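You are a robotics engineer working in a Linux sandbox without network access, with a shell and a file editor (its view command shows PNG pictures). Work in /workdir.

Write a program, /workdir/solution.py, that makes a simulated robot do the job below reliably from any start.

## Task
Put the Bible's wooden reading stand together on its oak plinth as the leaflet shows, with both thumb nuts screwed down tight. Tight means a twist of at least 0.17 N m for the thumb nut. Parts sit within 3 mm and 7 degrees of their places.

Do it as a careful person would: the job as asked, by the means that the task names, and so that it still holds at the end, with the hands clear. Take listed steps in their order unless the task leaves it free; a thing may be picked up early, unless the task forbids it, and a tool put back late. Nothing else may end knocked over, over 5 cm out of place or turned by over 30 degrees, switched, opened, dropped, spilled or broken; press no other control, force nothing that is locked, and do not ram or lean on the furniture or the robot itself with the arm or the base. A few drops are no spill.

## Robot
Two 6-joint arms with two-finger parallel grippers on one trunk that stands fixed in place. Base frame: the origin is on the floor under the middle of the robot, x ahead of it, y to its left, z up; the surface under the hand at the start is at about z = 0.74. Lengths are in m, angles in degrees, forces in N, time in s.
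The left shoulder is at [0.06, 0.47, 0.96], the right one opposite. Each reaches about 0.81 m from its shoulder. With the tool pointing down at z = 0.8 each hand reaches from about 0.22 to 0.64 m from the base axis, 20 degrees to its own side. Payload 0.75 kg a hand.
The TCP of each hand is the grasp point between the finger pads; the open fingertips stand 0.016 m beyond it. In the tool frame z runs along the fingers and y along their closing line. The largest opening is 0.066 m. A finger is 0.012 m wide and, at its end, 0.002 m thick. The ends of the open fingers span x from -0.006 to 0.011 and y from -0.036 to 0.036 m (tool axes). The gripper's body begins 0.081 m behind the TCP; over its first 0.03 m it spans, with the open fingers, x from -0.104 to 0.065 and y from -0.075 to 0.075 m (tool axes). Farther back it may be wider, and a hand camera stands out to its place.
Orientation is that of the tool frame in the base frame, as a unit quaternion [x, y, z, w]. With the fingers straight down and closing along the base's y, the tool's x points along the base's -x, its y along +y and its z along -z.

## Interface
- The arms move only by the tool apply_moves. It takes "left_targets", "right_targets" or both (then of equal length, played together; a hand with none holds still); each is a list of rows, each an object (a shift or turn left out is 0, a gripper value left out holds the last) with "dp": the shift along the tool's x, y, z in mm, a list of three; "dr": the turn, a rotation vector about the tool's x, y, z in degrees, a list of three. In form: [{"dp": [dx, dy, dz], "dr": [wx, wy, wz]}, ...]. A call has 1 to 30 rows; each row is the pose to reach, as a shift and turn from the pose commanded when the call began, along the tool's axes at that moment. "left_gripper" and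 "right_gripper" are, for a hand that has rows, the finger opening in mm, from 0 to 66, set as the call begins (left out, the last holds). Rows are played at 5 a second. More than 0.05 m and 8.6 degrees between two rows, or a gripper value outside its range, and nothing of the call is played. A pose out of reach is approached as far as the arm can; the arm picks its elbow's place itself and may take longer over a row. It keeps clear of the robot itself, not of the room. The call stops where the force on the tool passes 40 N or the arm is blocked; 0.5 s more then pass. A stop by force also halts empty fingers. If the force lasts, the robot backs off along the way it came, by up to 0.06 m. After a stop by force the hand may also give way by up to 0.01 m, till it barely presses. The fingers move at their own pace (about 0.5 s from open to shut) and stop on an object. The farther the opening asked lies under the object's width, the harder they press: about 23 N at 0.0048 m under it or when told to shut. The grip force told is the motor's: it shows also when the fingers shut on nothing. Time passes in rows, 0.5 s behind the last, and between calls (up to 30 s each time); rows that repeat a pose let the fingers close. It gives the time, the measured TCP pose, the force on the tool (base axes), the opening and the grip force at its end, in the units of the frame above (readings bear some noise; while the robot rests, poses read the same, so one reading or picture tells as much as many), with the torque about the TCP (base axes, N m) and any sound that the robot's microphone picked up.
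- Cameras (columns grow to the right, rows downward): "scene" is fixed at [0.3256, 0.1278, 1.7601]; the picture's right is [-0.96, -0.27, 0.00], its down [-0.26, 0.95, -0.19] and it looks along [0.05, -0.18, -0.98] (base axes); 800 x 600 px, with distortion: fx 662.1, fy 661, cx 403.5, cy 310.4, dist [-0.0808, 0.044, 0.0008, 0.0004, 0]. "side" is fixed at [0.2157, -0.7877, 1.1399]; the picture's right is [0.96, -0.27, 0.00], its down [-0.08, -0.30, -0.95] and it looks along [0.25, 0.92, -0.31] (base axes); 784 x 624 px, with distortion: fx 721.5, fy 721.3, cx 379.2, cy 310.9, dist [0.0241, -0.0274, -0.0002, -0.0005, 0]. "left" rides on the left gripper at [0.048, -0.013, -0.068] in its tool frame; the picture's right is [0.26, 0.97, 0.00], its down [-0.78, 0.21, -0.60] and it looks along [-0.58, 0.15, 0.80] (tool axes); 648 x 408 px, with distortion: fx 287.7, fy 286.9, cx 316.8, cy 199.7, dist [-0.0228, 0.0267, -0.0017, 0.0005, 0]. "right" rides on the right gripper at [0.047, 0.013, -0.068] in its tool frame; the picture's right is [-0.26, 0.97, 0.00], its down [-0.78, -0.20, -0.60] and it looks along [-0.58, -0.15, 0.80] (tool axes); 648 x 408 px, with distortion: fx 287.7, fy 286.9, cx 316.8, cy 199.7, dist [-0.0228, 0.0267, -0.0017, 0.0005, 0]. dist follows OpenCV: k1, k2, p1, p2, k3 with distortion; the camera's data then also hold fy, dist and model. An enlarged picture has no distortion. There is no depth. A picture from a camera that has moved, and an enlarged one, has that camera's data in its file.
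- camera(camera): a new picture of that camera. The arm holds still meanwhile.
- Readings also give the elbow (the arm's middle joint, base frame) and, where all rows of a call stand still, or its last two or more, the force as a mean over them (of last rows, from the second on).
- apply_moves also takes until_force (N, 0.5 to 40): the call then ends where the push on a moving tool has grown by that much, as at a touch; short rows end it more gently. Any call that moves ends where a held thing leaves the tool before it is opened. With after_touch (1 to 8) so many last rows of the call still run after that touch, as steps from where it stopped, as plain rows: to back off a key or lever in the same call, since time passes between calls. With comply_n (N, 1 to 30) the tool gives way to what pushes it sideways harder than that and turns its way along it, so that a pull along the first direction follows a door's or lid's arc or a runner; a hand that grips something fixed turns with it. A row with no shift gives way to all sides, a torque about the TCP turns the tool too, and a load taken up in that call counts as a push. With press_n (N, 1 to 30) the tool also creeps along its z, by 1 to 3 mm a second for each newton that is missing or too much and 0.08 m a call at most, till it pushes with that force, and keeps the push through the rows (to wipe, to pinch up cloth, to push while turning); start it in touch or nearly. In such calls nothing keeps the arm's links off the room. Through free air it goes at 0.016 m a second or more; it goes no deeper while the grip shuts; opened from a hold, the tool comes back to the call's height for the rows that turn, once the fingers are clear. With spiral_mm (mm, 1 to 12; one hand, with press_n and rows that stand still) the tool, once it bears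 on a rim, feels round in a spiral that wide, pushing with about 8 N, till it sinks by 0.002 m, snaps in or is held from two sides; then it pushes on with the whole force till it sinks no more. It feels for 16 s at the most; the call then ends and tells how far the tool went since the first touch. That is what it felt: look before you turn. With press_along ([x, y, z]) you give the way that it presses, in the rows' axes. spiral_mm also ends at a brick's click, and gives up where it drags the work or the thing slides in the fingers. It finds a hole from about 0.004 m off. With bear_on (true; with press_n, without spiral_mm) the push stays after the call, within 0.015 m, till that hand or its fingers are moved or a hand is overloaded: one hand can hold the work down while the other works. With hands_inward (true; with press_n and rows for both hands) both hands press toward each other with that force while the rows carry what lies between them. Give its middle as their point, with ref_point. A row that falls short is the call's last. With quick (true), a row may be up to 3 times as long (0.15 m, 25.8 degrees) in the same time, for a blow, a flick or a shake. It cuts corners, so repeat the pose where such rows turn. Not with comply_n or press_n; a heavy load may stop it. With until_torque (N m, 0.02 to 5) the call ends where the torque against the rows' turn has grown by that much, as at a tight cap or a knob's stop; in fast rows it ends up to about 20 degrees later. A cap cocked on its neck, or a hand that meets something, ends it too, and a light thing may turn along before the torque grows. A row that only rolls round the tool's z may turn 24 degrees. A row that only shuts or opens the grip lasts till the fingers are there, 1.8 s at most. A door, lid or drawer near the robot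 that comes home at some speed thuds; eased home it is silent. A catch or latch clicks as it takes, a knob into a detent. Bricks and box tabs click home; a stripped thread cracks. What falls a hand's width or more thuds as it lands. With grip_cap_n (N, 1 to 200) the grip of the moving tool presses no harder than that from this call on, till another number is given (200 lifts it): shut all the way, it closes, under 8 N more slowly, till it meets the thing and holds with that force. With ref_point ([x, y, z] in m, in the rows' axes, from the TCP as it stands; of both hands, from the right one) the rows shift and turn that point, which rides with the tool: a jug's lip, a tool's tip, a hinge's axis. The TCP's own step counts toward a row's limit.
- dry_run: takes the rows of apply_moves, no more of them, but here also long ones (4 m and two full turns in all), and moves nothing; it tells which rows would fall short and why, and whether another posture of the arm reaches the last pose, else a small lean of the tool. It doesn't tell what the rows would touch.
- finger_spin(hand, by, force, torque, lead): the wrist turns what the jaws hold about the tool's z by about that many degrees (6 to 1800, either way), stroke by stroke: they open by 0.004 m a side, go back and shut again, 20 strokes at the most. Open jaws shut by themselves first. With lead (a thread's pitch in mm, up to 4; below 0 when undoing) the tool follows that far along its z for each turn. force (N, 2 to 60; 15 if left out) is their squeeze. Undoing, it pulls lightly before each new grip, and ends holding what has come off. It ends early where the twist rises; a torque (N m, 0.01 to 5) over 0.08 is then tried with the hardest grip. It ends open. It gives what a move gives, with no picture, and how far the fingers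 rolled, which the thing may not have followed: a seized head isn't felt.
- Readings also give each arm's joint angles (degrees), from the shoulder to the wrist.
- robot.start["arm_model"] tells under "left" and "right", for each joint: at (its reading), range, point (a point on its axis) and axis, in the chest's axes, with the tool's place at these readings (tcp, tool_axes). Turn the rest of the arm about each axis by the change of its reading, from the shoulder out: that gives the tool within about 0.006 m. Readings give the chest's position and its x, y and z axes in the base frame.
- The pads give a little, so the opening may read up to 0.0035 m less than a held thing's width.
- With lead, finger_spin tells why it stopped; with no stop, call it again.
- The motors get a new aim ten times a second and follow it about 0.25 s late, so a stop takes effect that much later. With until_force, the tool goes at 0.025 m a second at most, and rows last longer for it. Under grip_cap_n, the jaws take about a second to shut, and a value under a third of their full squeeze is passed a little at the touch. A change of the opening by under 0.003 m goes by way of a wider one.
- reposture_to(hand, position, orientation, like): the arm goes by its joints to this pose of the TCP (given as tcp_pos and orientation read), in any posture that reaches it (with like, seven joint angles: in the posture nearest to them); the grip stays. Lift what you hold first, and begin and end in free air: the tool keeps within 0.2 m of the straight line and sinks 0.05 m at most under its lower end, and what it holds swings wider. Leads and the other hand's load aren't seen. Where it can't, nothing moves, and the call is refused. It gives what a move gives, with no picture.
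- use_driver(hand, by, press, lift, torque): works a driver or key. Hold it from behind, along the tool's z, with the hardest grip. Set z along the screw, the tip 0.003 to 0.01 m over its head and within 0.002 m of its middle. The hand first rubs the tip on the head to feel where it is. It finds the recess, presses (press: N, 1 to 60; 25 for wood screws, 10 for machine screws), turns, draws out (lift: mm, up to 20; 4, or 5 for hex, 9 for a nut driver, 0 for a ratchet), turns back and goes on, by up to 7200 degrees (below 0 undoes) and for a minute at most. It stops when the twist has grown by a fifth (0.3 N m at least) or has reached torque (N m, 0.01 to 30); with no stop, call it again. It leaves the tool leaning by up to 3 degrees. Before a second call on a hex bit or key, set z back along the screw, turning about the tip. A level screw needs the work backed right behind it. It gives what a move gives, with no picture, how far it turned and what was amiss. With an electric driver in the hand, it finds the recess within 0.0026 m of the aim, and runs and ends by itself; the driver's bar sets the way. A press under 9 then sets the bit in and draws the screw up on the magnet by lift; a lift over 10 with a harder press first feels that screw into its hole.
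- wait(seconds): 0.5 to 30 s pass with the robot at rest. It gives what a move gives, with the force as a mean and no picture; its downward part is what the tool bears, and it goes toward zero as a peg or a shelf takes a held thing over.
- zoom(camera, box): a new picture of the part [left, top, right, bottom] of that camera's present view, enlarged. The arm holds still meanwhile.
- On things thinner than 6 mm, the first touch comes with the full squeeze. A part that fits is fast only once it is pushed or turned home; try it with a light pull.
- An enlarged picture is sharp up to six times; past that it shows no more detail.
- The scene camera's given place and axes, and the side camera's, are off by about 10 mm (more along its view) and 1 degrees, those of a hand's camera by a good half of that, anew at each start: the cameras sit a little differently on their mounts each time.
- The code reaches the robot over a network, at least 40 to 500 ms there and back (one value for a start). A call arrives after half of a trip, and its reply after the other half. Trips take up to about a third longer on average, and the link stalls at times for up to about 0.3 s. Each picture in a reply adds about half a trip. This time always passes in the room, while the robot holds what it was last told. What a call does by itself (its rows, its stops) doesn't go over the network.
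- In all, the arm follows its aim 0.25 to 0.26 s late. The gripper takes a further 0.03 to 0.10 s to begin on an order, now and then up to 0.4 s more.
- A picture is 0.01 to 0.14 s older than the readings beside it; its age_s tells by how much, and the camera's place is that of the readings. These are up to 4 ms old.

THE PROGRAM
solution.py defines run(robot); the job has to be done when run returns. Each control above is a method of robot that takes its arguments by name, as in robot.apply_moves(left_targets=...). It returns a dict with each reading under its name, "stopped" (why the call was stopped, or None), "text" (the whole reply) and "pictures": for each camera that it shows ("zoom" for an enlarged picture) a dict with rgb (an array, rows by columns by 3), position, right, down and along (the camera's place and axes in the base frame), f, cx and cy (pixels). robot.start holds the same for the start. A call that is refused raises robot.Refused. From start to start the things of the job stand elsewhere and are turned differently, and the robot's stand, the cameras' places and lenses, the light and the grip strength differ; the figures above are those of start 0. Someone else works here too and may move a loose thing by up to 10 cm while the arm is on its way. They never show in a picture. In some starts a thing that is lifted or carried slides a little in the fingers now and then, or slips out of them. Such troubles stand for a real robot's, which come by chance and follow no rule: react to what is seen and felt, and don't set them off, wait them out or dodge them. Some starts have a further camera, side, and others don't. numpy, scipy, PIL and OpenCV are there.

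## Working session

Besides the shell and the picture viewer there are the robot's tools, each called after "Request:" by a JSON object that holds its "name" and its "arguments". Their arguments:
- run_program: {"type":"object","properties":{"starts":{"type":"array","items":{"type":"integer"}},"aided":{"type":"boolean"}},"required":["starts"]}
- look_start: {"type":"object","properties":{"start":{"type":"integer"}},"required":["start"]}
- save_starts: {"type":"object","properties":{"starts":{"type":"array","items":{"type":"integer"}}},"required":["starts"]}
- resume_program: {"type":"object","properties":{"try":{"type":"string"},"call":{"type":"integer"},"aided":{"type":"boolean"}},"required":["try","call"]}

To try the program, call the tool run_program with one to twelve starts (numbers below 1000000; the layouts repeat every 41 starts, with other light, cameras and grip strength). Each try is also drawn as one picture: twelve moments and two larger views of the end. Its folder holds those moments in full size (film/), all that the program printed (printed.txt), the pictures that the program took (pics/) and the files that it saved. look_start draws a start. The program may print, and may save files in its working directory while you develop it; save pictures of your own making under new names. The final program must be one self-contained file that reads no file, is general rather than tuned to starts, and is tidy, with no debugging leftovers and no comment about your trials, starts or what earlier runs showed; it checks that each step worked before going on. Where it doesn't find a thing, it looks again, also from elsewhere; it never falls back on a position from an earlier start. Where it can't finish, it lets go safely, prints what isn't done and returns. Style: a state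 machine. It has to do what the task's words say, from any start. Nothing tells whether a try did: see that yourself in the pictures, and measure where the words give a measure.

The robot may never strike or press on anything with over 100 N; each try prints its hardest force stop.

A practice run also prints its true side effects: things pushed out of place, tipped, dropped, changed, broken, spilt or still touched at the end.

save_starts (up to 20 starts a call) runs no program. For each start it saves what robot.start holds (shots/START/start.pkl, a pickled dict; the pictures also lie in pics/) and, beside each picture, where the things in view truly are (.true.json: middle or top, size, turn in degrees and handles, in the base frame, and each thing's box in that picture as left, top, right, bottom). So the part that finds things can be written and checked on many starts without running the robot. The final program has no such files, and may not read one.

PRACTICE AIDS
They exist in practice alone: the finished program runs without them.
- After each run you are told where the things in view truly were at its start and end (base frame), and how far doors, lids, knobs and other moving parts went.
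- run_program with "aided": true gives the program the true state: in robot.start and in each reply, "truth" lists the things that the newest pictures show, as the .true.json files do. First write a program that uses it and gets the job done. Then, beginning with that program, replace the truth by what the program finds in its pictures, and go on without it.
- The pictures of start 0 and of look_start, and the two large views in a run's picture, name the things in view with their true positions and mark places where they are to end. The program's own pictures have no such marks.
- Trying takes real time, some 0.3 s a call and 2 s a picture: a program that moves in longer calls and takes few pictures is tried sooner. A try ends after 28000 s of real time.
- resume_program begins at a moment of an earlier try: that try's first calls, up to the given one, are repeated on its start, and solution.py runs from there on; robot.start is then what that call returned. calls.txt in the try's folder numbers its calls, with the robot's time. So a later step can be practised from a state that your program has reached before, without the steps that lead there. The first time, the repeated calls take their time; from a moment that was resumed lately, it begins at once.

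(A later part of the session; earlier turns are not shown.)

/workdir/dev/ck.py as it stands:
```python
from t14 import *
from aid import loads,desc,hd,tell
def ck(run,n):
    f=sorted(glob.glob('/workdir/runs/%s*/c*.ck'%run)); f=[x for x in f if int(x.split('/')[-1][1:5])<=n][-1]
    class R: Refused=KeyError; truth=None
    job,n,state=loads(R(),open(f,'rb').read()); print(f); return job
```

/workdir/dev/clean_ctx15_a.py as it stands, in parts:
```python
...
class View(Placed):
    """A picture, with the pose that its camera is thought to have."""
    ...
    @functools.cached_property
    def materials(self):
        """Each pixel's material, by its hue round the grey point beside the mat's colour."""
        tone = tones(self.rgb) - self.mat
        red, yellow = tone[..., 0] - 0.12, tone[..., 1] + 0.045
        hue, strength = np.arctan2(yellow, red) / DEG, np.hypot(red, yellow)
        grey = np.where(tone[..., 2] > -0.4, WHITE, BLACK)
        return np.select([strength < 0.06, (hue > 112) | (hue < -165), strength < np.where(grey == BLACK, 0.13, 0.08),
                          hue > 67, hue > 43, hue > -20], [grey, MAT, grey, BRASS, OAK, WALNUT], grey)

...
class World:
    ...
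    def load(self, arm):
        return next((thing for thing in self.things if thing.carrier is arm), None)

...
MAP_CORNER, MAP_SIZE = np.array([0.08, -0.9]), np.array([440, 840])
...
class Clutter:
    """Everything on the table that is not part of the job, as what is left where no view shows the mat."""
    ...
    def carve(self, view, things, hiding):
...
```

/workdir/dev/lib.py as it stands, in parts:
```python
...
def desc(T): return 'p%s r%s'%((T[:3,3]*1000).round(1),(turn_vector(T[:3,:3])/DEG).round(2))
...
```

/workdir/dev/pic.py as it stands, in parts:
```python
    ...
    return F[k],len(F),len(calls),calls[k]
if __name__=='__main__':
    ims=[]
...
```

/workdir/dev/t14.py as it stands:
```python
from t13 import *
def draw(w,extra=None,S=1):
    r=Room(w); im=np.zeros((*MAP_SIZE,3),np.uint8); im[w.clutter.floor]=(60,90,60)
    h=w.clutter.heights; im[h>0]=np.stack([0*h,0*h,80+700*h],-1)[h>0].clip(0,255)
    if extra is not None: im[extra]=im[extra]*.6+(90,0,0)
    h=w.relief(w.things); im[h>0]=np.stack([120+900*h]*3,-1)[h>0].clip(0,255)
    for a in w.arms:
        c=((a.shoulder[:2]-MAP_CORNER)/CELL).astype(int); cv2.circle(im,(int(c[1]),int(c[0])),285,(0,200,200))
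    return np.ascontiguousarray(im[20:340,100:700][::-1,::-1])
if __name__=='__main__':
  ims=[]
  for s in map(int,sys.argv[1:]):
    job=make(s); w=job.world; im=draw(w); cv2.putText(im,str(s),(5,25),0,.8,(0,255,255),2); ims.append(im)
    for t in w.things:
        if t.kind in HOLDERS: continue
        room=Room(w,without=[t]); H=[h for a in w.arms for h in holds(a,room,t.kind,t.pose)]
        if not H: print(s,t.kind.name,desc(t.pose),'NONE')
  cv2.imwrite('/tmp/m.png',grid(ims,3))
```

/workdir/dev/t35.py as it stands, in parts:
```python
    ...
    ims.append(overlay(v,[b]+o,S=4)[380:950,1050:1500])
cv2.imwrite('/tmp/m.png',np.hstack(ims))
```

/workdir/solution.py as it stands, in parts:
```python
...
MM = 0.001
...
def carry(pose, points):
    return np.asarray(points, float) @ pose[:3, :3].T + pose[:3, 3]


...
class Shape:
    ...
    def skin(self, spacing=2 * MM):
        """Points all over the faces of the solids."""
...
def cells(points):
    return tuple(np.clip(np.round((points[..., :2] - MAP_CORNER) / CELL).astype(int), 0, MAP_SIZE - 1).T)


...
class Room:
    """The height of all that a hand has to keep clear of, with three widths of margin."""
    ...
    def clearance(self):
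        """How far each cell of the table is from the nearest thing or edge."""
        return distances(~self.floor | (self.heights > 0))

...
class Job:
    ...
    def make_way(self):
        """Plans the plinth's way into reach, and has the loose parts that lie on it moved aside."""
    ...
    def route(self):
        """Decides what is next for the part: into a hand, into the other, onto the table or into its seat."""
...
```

Request:
{"name": "run_program", "arguments": {"starts": [105,108,111,96,99,103,110,116]}}

```text
start 105: the program ran to its end; ended at 67 s after 35 calls; force stops 0; side effects: none; picture: runs/055_start105/film.png
truly, at the start (base frame, m): oak plinth middle [0.544, -0.109, 0.762], turned 82.0 degrees; notched side middle [0.518, 0.15, 0.816], turned -93.0 degrees; page peg middle [0.492, 0.216, 0.775], turned -93.0 degrees; notched side middle [0.515, 0.09, 0.816], turned -93.0 degrees; page peg middle [0.548, 0.213, 0.775], turned -93.0 degrees; round rail middle [0.29, 0.141, 0.76], turned -80.0 degrees; round rail middle [0.337, 0.149, 0.76], turned -80.0 degrees; round rail middle [0.385, 0.157, 0.76], turned -80.0 degrees; ledge bar middle [0.386, -0.181, 0.747], turned -87.0 degrees; thumb nut middle [0.326, -0.232, 0.747], turned 139.0 degrees; thumb nut middle [0.29, -0.055, 0.747], turned 38.0 degrees; rail cradle middle [0.337, 0.149, 0.75], turned -80.0 degrees; parts block middle [0.517, 0.155, 0.749], turned -93.0 degrees; bronze altar middle [0.303, 0.359, 0.758], turned -97.0 degrees; wash basin middle [0.377, 0.359, 0.757], turned -90.0 degrees; pillar middle [0.454, 0.359, 0.786], turned -90.0 degrees
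truly, at the end (base frame, m): oak plinth middle [0.544, -0.109, 0.762], turned 82.0 degrees; notched side middle [0.518, 0.15, 0.816], turned -93.0 degrees; page peg middle [0.492, 0.216, 0.775], turned -93.0 degrees; notched side middle [0.515, 0.09, 0.816], turned -93.0 degrees; page peg middle [0.548, 0.213, 0.775], turned -93.0 degrees; round rail middle [0.29, 0.141, 0.76], turned -80.0 degrees; round rail middle [0.337, 0.149, 0.76], turned -80.0 degrees; round rail middle [0.385, 0.157, 0.76], turned -80.0 degrees; ledge bar middle [0.386, -0.181, 0.747], turned -87.0 degrees; thumb nut middle [0.326, -0.232, 0.747], turned 139.0 degrees; thumb nut middle [0.29, -0.055, 0.747], turned 38.0 degrees; bread table middle [0.34, 0.56, 0.758], turned -94.0 degrees; lampstand middle [0.34, 0.49, 0.767], turned -84.0 degrees; basin foot middle [0.34, 0.425, 0.754], turned -90.0 degrees; tabernacle base middle [0.495, 0.587, 0.749], turned -90.0 degrees; bronze altar middle [0.303, 0.359, 0.758], turned -97.0 degrees
HALT == #35 65s/93s make_way

start 108: the program ran to its end; ended at 64 s after 37 calls; force stops 0; side effects: none; picture: runs/055_start108/film.png
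truly, at the start (base frame, m): oak plinth middle [0.515, -0.11, 0.762], turned -90.0 degrees; notched side middle [0.541, 0.14, 0.816], turned -90.0 degrees; page peg middle [0.512, 0.205, 0.775], turned -90.0 degrees; notched side middle [0.541, 0.08, 0.816], turned -90.0 degrees; page peg middle [0.568, 0.205, 0.775], turned -90.0 degrees; round rail middle [0.322, 0.145, 0.76], turned -90.0 degrees; round rail middle [0.275, -0.012, 0.748], turned -95.0 degrees; round rail middle [0.513, 0.282, 0.748], turned 177.0 degrees; ledge bar middle [0.387, -0.095, 0.747], turned 85.0 degrees; thumb nut middle [0.303, -0.065, 0.747], turned 90.0 degrees; thumb nut middle [0.264, -0.222, 0.747], turned 153.0 degrees; rail cradle middle [0.37, 0.145, 0.75], turned -90.0 degrees; tin lid middle [0.565, -0.39, 0.749], turned 90.0 degrees; parts block middle [0.54, 0.145, 0.749], turned -90.0 degrees; wash basin middle [0.377, 0.359, 0.757], turned -90.0 degrees; bronze altar middle [0.303, 0.359, 0.758], turned -97.0 degrees
truly, at the end (base frame, m): oak plinth middle [0.515, -0.11, 0.762], turned -90.0 degrees; notched side middle [0.541, 0.14, 0.816], turned -90.0 degrees; page peg middle [0.512, 0.205, 0.775], turned -90.0 degrees; notched side middle [0.541, 0.08, 0.816], turned -90.0 degrees; page peg middle [0.568, 0.205, 0.775], turned -90.0 degrees; round rail middle [0.322, 0.145, 0.76], turned -90.0 degrees; round rail middle [0.275, -0.012, 0.748], turned -95.0 degrees; round rail middle [0.513, 0.282, 0.748], turned 177.0 degrees; ledge bar middle [0.387, -0.095, 0.747], turned 85.0 degrees; thumb nut middle [0.303, -0.065, 0.747], turned 90.0 degrees; thumb nut middle [0.264, -0.222, 0.747], turned 153.0 degrees; bread table middle [0.34, 0.56, 0.758],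 turned -94.0 degrees; lampstand middle [0.34, 0.49, 0.767], turned -84.0 degrees; basin foot middle [0.34, 0.425, 0.754], turned -90.0 degrees; tabernacle base middle [0.495, 0.587, 0.749], turned -90.0 degrees; bronze altar middle [0.303, 0.359, 0.758], turned -97.0 degrees
HALT == #37 62s/92s make_way

start 111: the program ran to its end; ended at 56 s after 36 calls; force stops 0; side effects: none; picture: runs/055_start111/film.png
truly, at the start (base frame, m): oak plinth middle [0.562, -0.114, 0.762], turned -85.0 degrees; notched side middle [0.58, 0.145, 0.816], turned -91.0 degrees; page peg middle [0.552, 0.211, 0.775], turned -91.0 degrees; notched side middle [0.579, 0.085, 0.816], turned -91.0 degrees; page peg middle [0.608, 0.21, 0.775], turned -91.0 degrees; round rail middle [0.386, 0.136, 0.76], turned -89.0 degrees; round rail middle [0.434, 0.137, 0.76], turned -89.0 degrees; round rail middle [0.322, 0.004, 0.748], turned 83.0 degrees; ledge bar middle [0.429, -0.204, 0.747], turned -89.0 degrees; thumb nut middle [0.344, -0.148, 0.747], turned 101.0 degrees; thumb nut middle [0.36, -0.201, 0.747], turned -162.0 degrees; bread table middle [0.39, 0.56, 0.758], turned -94.0 degrees; tin lid middle [0.615, -0.39, 0.749], turned 90.0 degrees; lampstand middle [0.39, 0.49, 0.767], turned -84.0 degrees; tabernacle base middle [0.545, 0.587, 0.749], turned -90.0 degrees; flask cap middle [0.615, -0.465, 0.748], turned 90.0 degrees
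truly, at the end (base frame, m): oak plinth middle [0.562, -0.114, 0.762], turned -85.0 degrees; notched side middle [0.58, 0.145, 0.816], turned -91.0 degrees; page peg middle [0.552, 0.211, 0.775], turned -91.0 degrees; notched side middle [0.579, 0.085, 0.816], turned -91.0 degrees; page peg middle [0.608, 0.21, 0.775], turned -91.0 degrees; round rail middle [0.386, 0.136, 0.76], turned -89.0 degrees; round rail middle [0.434, 0.137, 0.76], turned -89.0 degrees; round rail middle [0.322, 0.004, 0.748], turned 83.0 degrees; ledge bar middle [0.429, -0.204, 0.747], turned -89.0 degrees; thumb nut middle [0.344, -0.148, 0.747], turned 101.0 degrees; thumb nut middle [0.36, -0.201, 0.747], turned -162.0 degrees; bread table middle [0.39, 0.56, 0.758], turned -94.0 degrees; lampstand middle [0.39, 0.49, 0.767], turned -84.0 degrees; basin foot middle [0.39, 0.425, 0.754], turned -90.0 degrees; bronze altar middle [0.353, 0.359, 0.758], turned -97.0 degrees; tabernacle base middle [0.545, 0.587, 0.749], turned -90.0 degrees
HALT == #36 55s/95s make_way

start 96: the program ran to its end; ended at 61 s after 37 calls; force stops 0; side effects: none; picture: runs/055_start96/film.png
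truly, at the start (base frame, m): oak plinth middle [0.535, -0.274, 0.762], turned 90.0 degrees; notched side middle [0.536, 0.056, 0.816], turned -80.0 degrees; page peg middle [0.496, 0.115, 0.775], turned -80.0 degrees; notched side middle [0.546, -0.003, 0.816], turned -80.0 degrees; page peg middle [0.551, 0.125, 0.775], turned -80.0 degrees; round rail middle [0.274, 0.024, 0.748], turned 90.0 degrees; round rail middle [0.306, -0.347, 0.748], turned 113.0 degrees; round rail middle [0.421, 0.023, 0.76], turned -90.0 degrees; ledge bar middle [0.383, -0.295, 0.747], turned -100.0 degrees; thumb nut middle [0.364, -0.119, 0.747], turned -10.0 degrees; thumb nut middle [0.252, 0.0, 0.747], turned 143.0 degrees; rail cradle middle [0.373, 0.023, 0.75], turned -90.0 degrees; parts block middle [0.534, 0.061, 0.749], turned -80.0 degrees; wash basin middle [0.377, 0.259, 0.757], turned -90.0 degrees; bronze altar middle [0.303, 0.259, 0.758], turned -97.0 degrees; pillar middle [0.454, 0.259, 0.786], turned -90.0 degrees
truly, at the end (base frame, m): oak plinth middle [0.535, -0.274, 0.762], turned 90.0 degrees; notched side middle [0.536, 0.056, 0.816], turned -80.0 degrees; page peg middle [0.496, 0.115, 0.775], turned -80.0 degrees; notched side middle [0.546, -0.003, 0.816], turned -80.0 degrees; page peg middle [0.551, 0.125, 0.775], turned -80.0 degrees; round rail middle [0.274, 0.024, 0.748], turned 90.0 degrees; round rail middle [0.306, -0.347, 0.748], turned 113.0 degrees; round rail middle [0.421, 0.023, 0.76], turned -90.0 degrees; ledge bar middle [0.383, -0.295, 0.747], turned -100.0 degrees; thumb nut middle [0.364, -0.119, 0.747], turned -10.0 degrees; thumb nut middle [0.252, 0.0, 0.747], turned 143.0 degrees; bread table middle [0.34, 0.46, 0.758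], turned -94.0 degrees; lampstand middle [0.34, 0.39, 0.767], turned -84.0 degrees; tabernacle base middle [0.495, 0.487, 0.749], turned -90.0 degrees; tin lid middle [0.565, -0.49, 0.749], turned 90.0 degrees; basin foot middle [0.34, 0.325, 0.754], turned -90.0 degrees
HALT == #37 59s/93s make_way

start 99: the program ran to its end; ended at 54 s after 42 calls; force stops 0; side effects: none; picture: runs/055_start99/film.png
truly, at the start (base frame, m): oak plinth middle [0.582, -0.107, 0.762], turned -87.0 degrees; notched side middle [0.616, 0.132, 0.816], turned -85.0 degrees; page peg middle [0.581, 0.194, 0.775], turned -85.0 degrees; notched side middle [0.621, 0.072, 0.816], turned -85.0 degrees; page peg middle [0.637, 0.199, 0.775], turned -85.0 degrees; round rail middle [0.313, -0.034, 0.748], turned -82.0 degrees; round rail middle [0.412, 0.169, 0.76], turned -93.0 degrees; round rail middle [0.46, 0.166, 0.76], turned -93.0 degrees; ledge bar middle [0.424, -0.118, 0.747], turned -94.0 degrees; thumb nut middle [0.316, -0.212, 0.747], turned 137.0 degrees; thumb nut middle [0.318, -0.164, 0.747], turned 87.0 degrees; rail cradle middle [0.412, 0.169, 0.75], turned -93.0 degrees; bronze altar middle [0.353, 0.359, 0.758], turned -97.0 degrees; wash basin middle [0.427, 0.359, 0.757], turned -90.0 degrees; basin rest middle [0.427, 0.359, 0.747], turned -90.0 degrees; pillar middle [0.504, 0.359, 0.786], turned -90.0 degrees
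truly, at the end (base frame, m): oak plinth middle [0.582, -0.107, 0.762], turned -87.0 degrees; notched side middle [0.616, 0.132, 0.816], turned -85.0 degrees; page peg middle [0.581, 0.194, 0.775], turned -85.0 degrees; notched side middle [0.621, 0.072, 0.816], turned -85.0 degrees; page peg middle [0.637, 0.199, 0.775], turned -85.0 degrees; round rail middle [0.313, -0.034, 0.748], turned -82.0 degrees; round rail middle [0.412, 0.169, 0.76], turned -93.0 degrees; round rail middle [0.46, 0.166, 0.76], turned -93.0 degrees; ledge bar middle [0.424, -0.118, 0.747], turned -94.0 degrees; thumb nut middle [0.316, -0.212, 0.747], turned 137.0 degrees; thumb nut middle [0.318, -0.164, 0.747], turned 87.0 degrees; bread table middle [0.39, 0.56, 0.758], turned -94.0 degrees; lampstand middle [0.39, 0.49, 0.767], turned -84.0 degrees; basin foot middle [0.39, 0.425, 0.754], turned -90.0 degrees; bronze altar middle [0.353, 0.359, 0.758], turned -97.0 degrees; tabernacle base middle [0.545, 0.587, 0.749], turned -90.0 degrees
HALT == #42 54s/99s make_way

start 103: the program ran to its end; ended at 48 s after 40 calls; force stops 0; side effects: none; picture: runs/055_start103/film.png
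truly, at the start (base frame, m): oak plinth middle [0.562, -0.265, 0.762], turned 94.0 degrees; notched side middle [0.591, 0.04, 0.816], turned -90.0 degrees; page peg middle [0.562, 0.105, 0.775], turned -90.0 degrees; notched side middle [0.591, -0.02, 0.816], turned -90.0 degrees; page peg middle [0.618, 0.105, 0.775], turned -90.0 degrees; round rail middle [0.534, 0.197, 0.748], turned -6.0 degrees; round rail middle [0.42, 0.045, 0.76], turned -90.0 degrees; round rail middle [0.324, -0.04, 0.748], turned 82.0 degrees; ledge bar middle [0.437, -0.237, 0.747], turned -89.0 degrees; thumb nut middle [0.374, -0.246, 0.747], turned -87.0 degrees; thumb nut middle [0.312, -0.337, 0.747], turned -151.0 degrees; bread table middle [0.39, 0.46, 0.758], turned -94.0 degrees; tabernacle base middle [0.545, 0.487, 0.749], turned -90.0 degrees; lampstand middle [0.39, 0.39, 0.767], turned -84.0 degrees; basin foot middle [0.39, 0.325, 0.754], turned -90.0 degrees
truly, at the end (base frame, m): oak plinth middle [0.562, -0.265, 0.762], turned 94.0 degrees; notched side middle [0.591, 0.04, 0.816], turned -90.0 degrees; page peg middle [0.562, 0.105, 0.775], turned -90.0 degrees; notched side middle [0.591, -0.02, 0.816], turned -90.0 degrees; page peg middle [0.618, 0.105, 0.775], turned -90.0 degrees; round rail middle [0.534, 0.197, 0.748], turned -6.0 degrees; round rail middle [0.42, 0.045, 0.76], turned -90.0 degrees; round rail middle [0.324, -0.04, 0.748], turned 82.0 degrees; ledge bar middle [0.437, -0.237, 0.747], turned -89.0 degrees; thumb nut middle [0.374, -0.246, 0.747], turned -87.0 degrees; thumb nut middle [0.312, -0.337, 0.747], turned -151.0 degrees; bread table middle [0.39, 0.46, 0.758], turned -94.0 degrees; lampstand middle [0.39, 0.39, 0.767],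 turned -84.0 degrees; tabernacle base middle [0.545, 0.487, 0.749], turned -90.0 degrees; basin foot middle [0.39, 0.325, 0.754], turned -90.0 degrees; tin lid middle [0.615, -0.49, 0.749], turned 90.0 degrees
HALT == #40 48s/85s make_way

start 110: the program ran to its end; ended at 65 s after 36 calls; force stops 0; side effects: none; picture: runs/055_start110/film.png
truly, at the start (base frame, m): oak plinth middle [0.514, -0.024, 0.762], turned -90.0 degrees; notched side middle [0.552, 0.227, 0.816], turned -70.0 degrees; page peg middle [0.503, 0.278, 0.775], turned -70.0 degrees; notched side middle [0.572, 0.17, 0.816], turned -70.0 degrees; page peg middle [0.556, 0.297, 0.775], turned -70.0 degrees; round rail middle [0.308, 0.213, 0.76], turned -88.0 degrees; round rail middle [0.354, 0.272, 0.76], turned -88.0 degrees; round rail middle [0.402, 0.274, 0.76], turned -88.0 degrees; ledge bar middle [0.368, -0.011, 0.747], turned -83.0 degrees; thumb nut middle [0.261, 0.018, 0.747], turned 142.0 degrees; thumb nut middle [0.296, -0.098, 0.747], turned -9.0 degrees; rail cradle middle [0.354, 0.272, 0.75], turned -88.0 degrees; parts block middle [0.55, 0.231, 0.749], turned -70.0 degrees; bronze altar middle [0.303, 0.459, 0.758], turned -97.0 degrees; wash basin middle [0.377, 0.459, 0.757], turned -90.0 degrees; pillar middle [0.454, 0.459, 0.786], turned -90.0 degrees
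truly, at the end (base frame, m): oak plinth middle [0.514, -0.024, 0.762], turned -90.0 degrees; notched side middle [0.552, 0.227, 0.816], turned -70.0 degrees; page peg middle [0.503, 0.278, 0.775], turned -70.0 degrees; notched side middle [0.572, 0.17, 0.816], turned -70.0 degrees; page peg middle [0.556, 0.297, 0.775], turned -70.0 degrees; round rail middle [0.308, 0.213, 0.76], turned -88.0 degrees; round rail middle [0.354, 0.272, 0.76], turned -88.0 degrees; round rail middle [0.402, 0.274, 0.76], turned -88.0 degrees; ledge bar middle [0.368, -0.011, 0.747], turned -83.0 degrees; thumb nut middle [0.261, 0.018, 0.747], turned 142.0 degrees; thumb nut middle [0.296, -0.098, 0.747], turned -9.0 degrees; lampstand middle [0.34, 0.59, 0.767], turned -84.0 degrees; basin foot middle [0.34, 0.525, 0.754], turned -90.0 degrees; bread table middle [0.34, 0.66, 0.758], turned -94.0 degrees; bronze altar middle [0.303, 0.459, 0.758], turned -97.0 degrees; wash basin middle [0.377, 0.459, 0.757], turned -90.0 degrees
HALT == #36 64s/90s make_way

start 116: the program ran to its end; ended at 52 s after 35 calls; force stops 0; side effects: none; picture: runs/055_start116/film.png
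truly, at the start (base frame, m): oak plinth middle [0.552, -0.025, 0.762], turned -86.0 degrees; notched side middle [0.576, 0.261, 0.816], turned -95.0 degrees; page peg middle [0.554, 0.329, 0.775], turned -95.0 degrees; notched side middle [0.571, 0.202, 0.816], turned -95.0 degrees; page peg middle [0.609, 0.324, 0.775], turned -95.0 degrees; round rail middle [0.33, 0.259, 0.76], turned -89.0 degrees; round rail middle [0.378, 0.26, 0.76], turned -89.0 degrees; round rail middle [0.426, 0.261, 0.76], turned -89.0 degrees; ledge bar middle [0.384, -0.073, 0.747], turned -83.0 degrees; thumb nut middle [0.289, -0.005, 0.747], turned 87.0 degrees; thumb nut middle [0.306, -0.112, 0.747], turned -38.0 degrees; rail cradle middle [0.378, 0.26, 0.75], turned -89.0 degrees; wash basin middle [0.377, 0.459, 0.757], turned -90.0 degrees; pillar middle [0.454, 0.459, 0.786], turned -90.0 degrees; bronze altar middle [0.303, 0.459, 0.758], turned -97.0 degrees; basin rest middle [0.377, 0.459, 0.747], turned -90.0 degrees
truly, at the end (base frame, m): oak plinth middle [0.552, -0.025, 0.762], turned -86.0 degrees; notched side middle [0.576, 0.261, 0.816], turned -95.0 degrees; page peg middle [0.554, 0.329, 0.775], turned -95.0 degrees; notched side middle [0.571, 0.202, 0.816], turned -95.0 degrees; page peg middle [0.609, 0.324, 0.775], turned -95.0 degrees; round rail middle [0.33, 0.259, 0.76], turned -89.0 degrees; round rail middle [0.378, 0.26, 0.76], turned -89.0 degrees; round rail middle [0.426, 0.261, 0.76], turned -89.0 degrees; ledge bar middle [0.384, -0.073, 0.747], turned -83.0 degrees; thumb nut middle [0.289, -0.005, 0.747], turned 87.0 degrees; thumb nut middle [0.306, -0.112, 0.747], turned -38.0 degrees; lampstand middle [0.34, 0.59, 0.767], turned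 -84.0 degrees; basin foot middle [0.34, 0.525, 0.754], turned -90.0 degrees; bread table middle [0.34, 0.66, 0.758], turned -94.0 degrees; bronze altar middle [0.303, 0.459, 0.758], turned -97.0 degrees; wash basin middle [0.377, 0.459, 0.757], turned -90.0 degrees
HALT == #35 51s/82s make_way
```

```bash
cd /workdir/dev; cp fallback_054.py ../solution.py; ls ../runs/055_start105; cat ../runs/055_start105/log.txt | cut -c1-220 | tail -30
```

```text
V1.pk
V2.pk
V3.pk
V4.pk
V5.pk
c0000_wake.ck
c0002_survey.ck
c0035_make_way.ck
calls.txt
film
film.png
log.txt
pics
printed.txt
solution.py
== #0 0s/0s wake 
   #1 4s n17 l [ 320.4  578.8 1031.5] F[10  3  4] o66.1 tz0.05 
   #2 9s n18 r [ 319.9 -581.6 1032.4] F[ 8 -4  4] o66.1 tz0.00 
== #2 9s/5s survey 
   #15 34s n14 l [358.4 199.8 997.6] F[-8  9 -2] o66.1 tz-0.02 
   #16 36s n2 l [359.1 198.9 997.6] F[-8  8 -4] o20.4 tz0.03 left_gripper=20.0 
   #18 38s n2 l [359.3 198.7 997.8] F[-5  5 -1] o66.1 tz-0.01 left_gripper=66.0 
  L20 l ok 3.8s PL12:0.97/1.0 BL185:0.90/0.9 CR156:0.94/0.7 ra247:0.88/0.8 ra146:0.89/0.8 si92:0.76/1.0 si164:0.78/1.0 pe94:0.79/1.0 pe66:0.47/0.9 le6:0.87/0.2
  L21 l ok 6.1s PL12:0.98/1.0 BL186:0.89/0.8 CR156:0.94/0.7 ra247:0.88/0.8 ra145:0.89/0.8 si93:0.77/1.0 si163:0.78/0.9 pe93:0.65/1.0 pe65:0.37/0.9 le5:0.81/0.2
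   #22 46s n12 l [ 350.5  510.5 1000.7] F[11  2  2] o66.1 tz0.02 
  L23 l ok 2.1s 
  L24 l ok 1.3s 
   #25 50s n4 l [ 308.5  571.1 1030.4] F[ 2  0 -6] o66.1 tz-0.03 
   #26 54s n16 r [ 357.  -150.3  996.5] F[-8 -8 -3] o66.1 tz0.04 
   #27 56s n2 r [ 357.5 -149.8  996.5] F[-4 -4  1] o19.6 tz0.03 right_gripper=20.0 
   #29 58s n2 r [ 357.8 -149.5  996.8] F[-8 -8 -5] o66.1 tz-0.03 right_gripper=66.0 
  L31 r ok 3.1s PL393:0.88/1.0 BL59:0.53/0.8 ra17:0.95/0.6 si39:0.84/1.0 le202:0.88/0.8 nu49:0.95/1.0
  L32 r ok 2.2s PL395:0.89/1.0 BL59:0.62/0.8 ra16:0.95/0.6 si39:0.84/1.0 le202:0.87/0.8 nu49:0.97/1.0
   #33 65s n11 r [ 292.2 -429.1 1006.1] F[9 1 4] o66.1 tz0.02 
  L34 r ok 2.5s le168:0.89/0.8 nu40:0.95/1.0
  L35 r ok 1.3s le167:0.89/0.8 nu40:0.94/1.0
== #35 65s/93s make_way 
```

```bash
cd /workdir/dev; cat > t39.py <<'F'
from aid import *
def views(S):
    out=[]
    for f in sorted(glob.glob('/workdir/runs/055_start%s/V*.pk'%S)):
        d=pickle.load(open(f,'rb'))
        v=View(dict(rgb=d['rgb'],f=d['focal'][0],fy=d['focal'][1],cx=d['centre'][0],cy=d['centre'][1],dist=d['dist']),d['pose'],mat=d['mat'])
        v.__dict__['materials']=d['materials']
        v.covered=lambda bodies,border,d=d: d['known'] if border==3 else d['hid']
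        out.append(v)
    return out
def chart(c,rows=slice(40,330),cols=slice(100,560)):
    im=np.zeros((*MAP_SIZE,3),np.uint8); im[c.floor]=(70,110,70)
    h=c.heights; im[h>0]=np.c_[np.zeros((h>0).sum()),np.clip(h[h>0]*2500,0,255),np.full((h>0).sum(),255)]
    return im[rows,cols][::-1,::-1]
if __name__=='__main__':
    ims=[]
    for S in (105,108,111,96,99,103,110,116):
        V=views(S); c=Clutter()
        for v in V: c.carve(v,[],[])
        ims.append(cv2.putText(np.ascontiguousarray(chart(c)),str(S),(5,280),0,.6,(255,255,255)))
    cv2.imwrite('/tmp/m.png',np.vstack([np.hstack(ims[i:i+3]+[0*ims[0]]*(3-len(ims[i:i+3]))) for i in (0,3,6)]))
    V=views(105); ims=[]
    for v in (V[0],V[3],V[4]):
        c=Clutter(); c.carve(v,[],[]); ims.append(chart(c))
    r2=[cv2.resize(v.rgb[:,:,::-1].astype(np.uint8),(460,290)) for v in (V[0],V[3],V[4])]
    cv2.imwrite('/tmp/n.png',np.vstack([np.hstack(ims),np.hstack(r2)]))
F
./py t39.py
```

```text
(no output)
```

View /tmp/m.png

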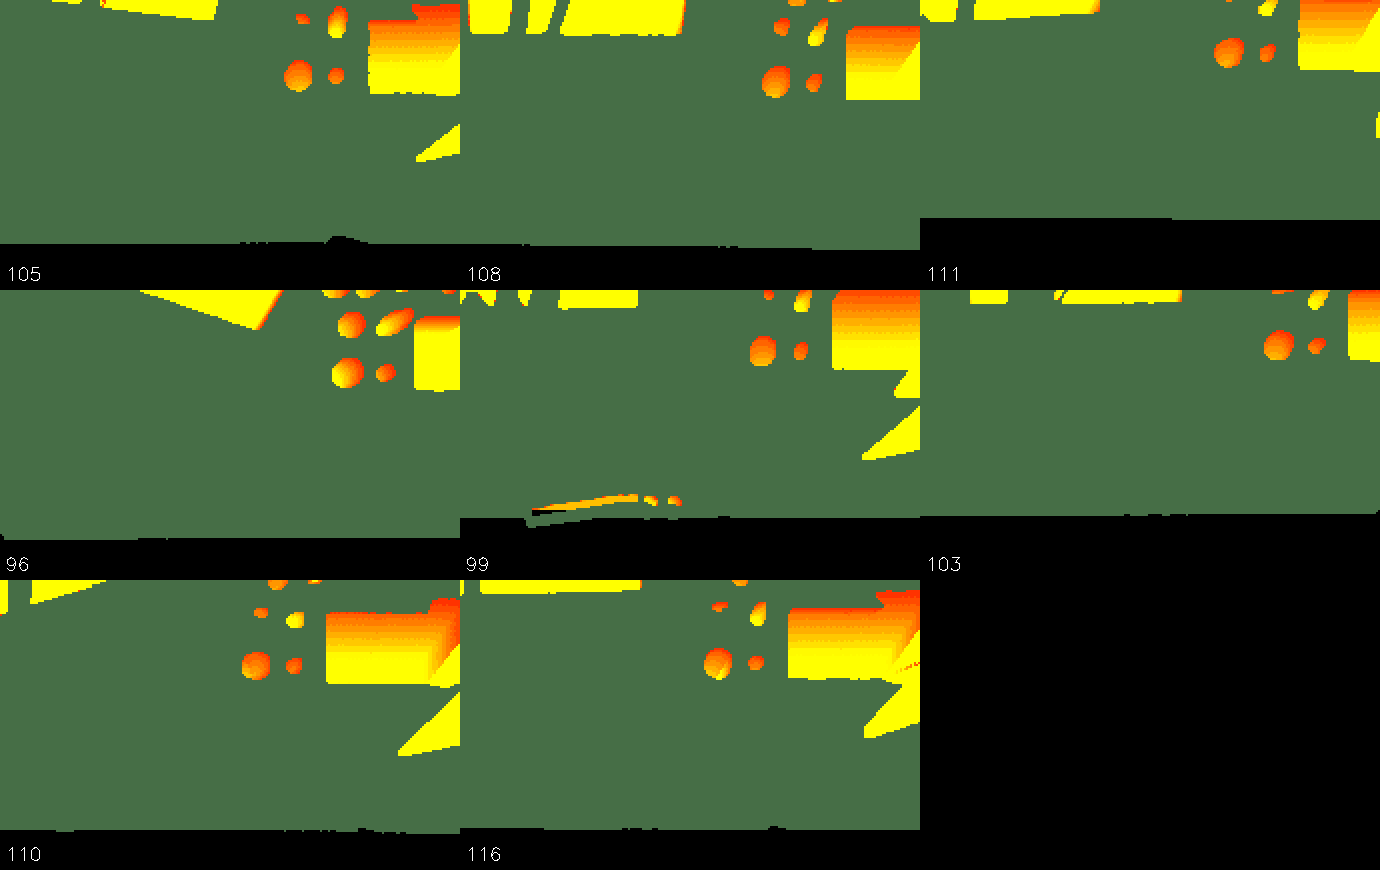

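View /tmp/n.png

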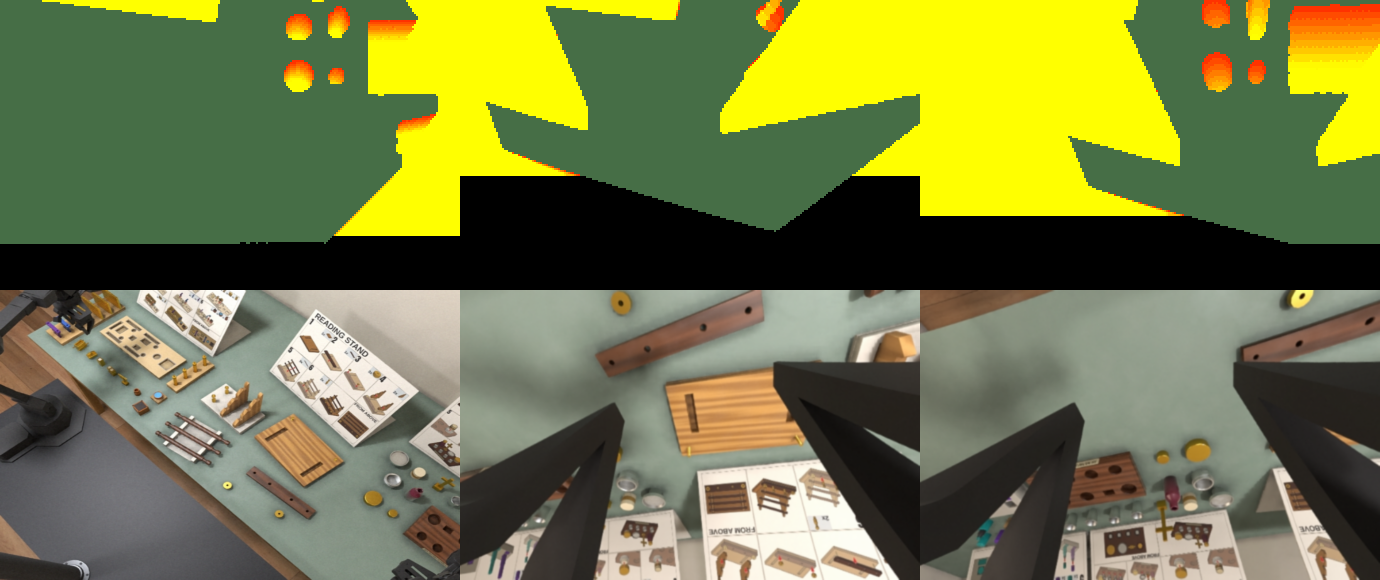

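```bash
cd /workdir/dev; python3 pic.py 054_start105:49 054_start105:57 054_start105:59 054_start105:71 054_start105:80 054_start105:115; ls ../runs/054_start105/film; cat pic.py
```

```text
054_start105:49 ('/workdir/runs/054_start105/pics/063_right.png', 229, 229, 49)
054_start105:57 ('/workdir/runs/054_start105/pics/073_right.png', 229, 229, 57)
054_start105:59 ('/workdir/runs/054_start105/pics/076_right.png', 229, 229, 59)
054_start105:71 ('/workdir/runs/054_start105/pics/090_right.png', 229, 229, 71)
054_start105:80 ('/workdir/runs/054_start105/pics/101_right.png', 229, 229, 80)
054_start105:115 ('/workdir/runs/054_start105/pics/141_zoom.png', 229, 229, 115)
00_0s.png
01_36s.png
02_62s.png
03_103s.png
04_150s.png
05_208s.png
06_264s.png
07_356s.png
08_483s.png
09_604s.png
10_665s.png
11_757s.png
import cv2,glob,numpy as np,sys
def pic(run,n):
    d=glob.glob('/workdir/runs/%s*'%run)[0]
    calls=[int(l.split()[0]) for l in open(d+'/calls.txt') if l.split()[-1] in('camera','zoom')]
    F=sorted((f for f in glob.glob(d+'/pics/*.png') if not f.split('/')[-1].startswith('000')),key=lambda f:int(f.split('/')[-1].split('_')[0]))
    k=next(i for i,c in enumerate(calls) if c>=n)
    return F[k],len(F),len(calls),calls[k]
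if __name__=='__main__':
    ims=[]
    for a in sys.argv[1:]:
        r,n=a.split(':'); f=pic(r,int(n)); print(a,f); im=cv2.resize(cv2.imread(f[0]),(648,408)); cv2.putText(im,a,(5,20),0,.6,(0,255,255),2); ims.append(im)
    ims+=[np.zeros_like(ims[0])]*(-len(ims)%3)
    cv2.imwrite('/tmp/m.png',np.vstack([np.hstack(ims[i:i+3]) for i in range(0,len(ims),3)]))
```

View /tmp/m.png

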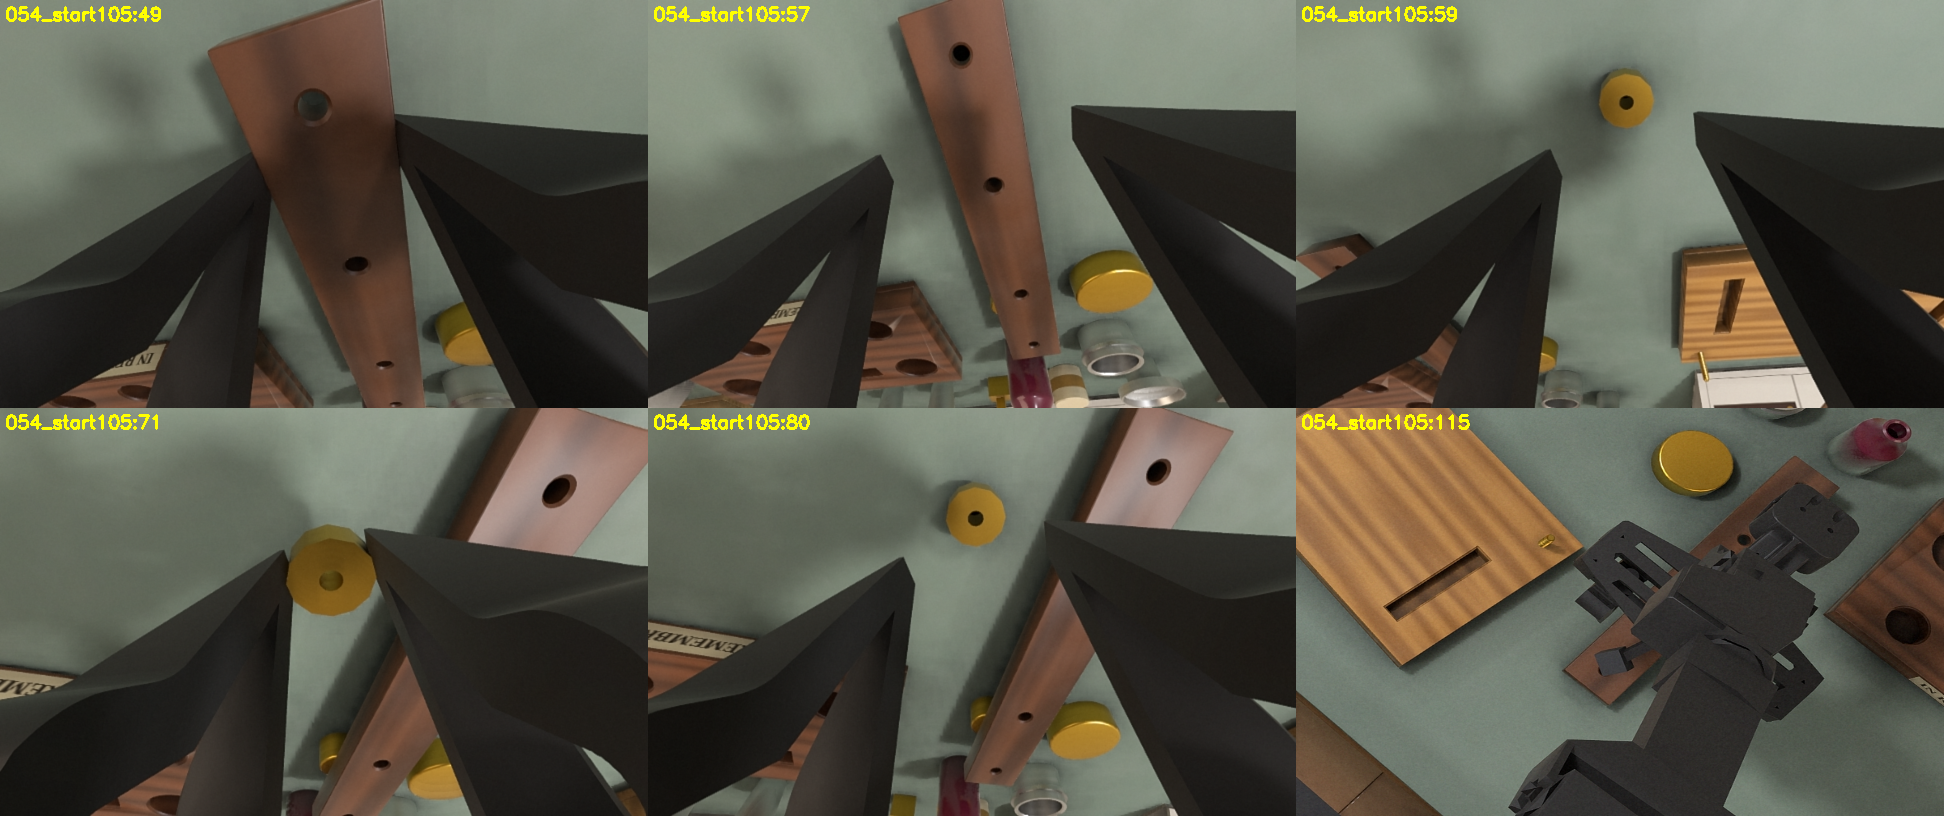

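```bash
cd /workdir/dev; sed -n 186,203p ../solution.py; sed -n 243,252p ../solution.py; grep -n "^CELL" ../solution.py; cat > t40.py <<'F'
from ck import *
from t39 import chart
import aid
job=ck('055_start105',35); w=job.world
st=job.make_way(); print(st.__name__, job.part.kind.name)
job.route(); print(desc(job.spot))
room=Room(w,without=[job.part]); cl=room.clearance()
pts=carry(job.spot,job.part.shape.skin(12*MM)); print(len(pts),cl[cells(pts)].min(), cl[cells(carry(job.spot,job.part.shape.skin()))].min())
im=np.zeros((*MAP_SIZE,3),np.uint8); im[w.clutter.floor]=(70,110,70); im[room.heights>0]=(0,200,255); im[job.keep_free]//=2; im[cells(pts)]=(255,255,255)
cv2.imwrite('/tmp/m.png',cv2.resize(im[40:330,100:560][::-1,::-1],None,fx=3,fy=3,interpolation=cv2.INTER_NEAREST))
F
./py t40.py
```

```text
    @functools.cache
    def skin(self, spacing=2 * MM):
        """Points all over the faces of the solids."""
        points = []
        for *_, corners in self.solids:
            for face in corners[ConvexHull(corners).simplices]:
                sides = np.linalg.norm(np.roll(face, 1, axis=0) - np.roll(face, 2, axis=0), axis=1)
                apex, a, b = np.roll(face, -sides.argmin(), axis=0)
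                base = np.linspace(a, b, 2 + int(sides.min() / spacing))
                points.append(np.linspace(base, apex, 2 + int(sides.max() / spacing)).reshape(-1, 3))
        points = np.vstack(points)
        kept = np.unique(np.round(points / (0.7 * spacing)), axis=0, return_index=True)[1]
        return np.vstack([points[kept]] + [solid[-1] for solid in self.solids if len(solid[-1]) <= 12])

    def distance(self, points):
        """About how far the nearest of these points lies outside the solids."""
        return min((points @ planes[:, :3].T + planes[:, 3]).max(1).min() for planes, *_ in self.solids)

def ledge_shape():
    shape = Shape(WALNUT)
    shape.box((-120, -19, 0), (120, 19, 14))
    for x, _ in STUDS:
        shape.ring(np.array([x, 0, 14]), EZ, 4.5, pit=True)
    for x in PEG_HOLES:
        shape.ring(np.array([x, 0, 14]), EZ, 5.0, pit=True)
    return shape


1627:CELL = 2 * MM
1629:CELL_PLACES = np.stack(np.meshgrid(*(corner + CELL * np.arange(count) for corner, count in zip(MAP_CORNER, MAP_SIZE)),
/workdir/runs/055_start105/c0035_make_way.ck
route ledge bar
p[ 420. -444.  740.] r[0. 0. 0.]
278 0.030560002 0.030560002
```

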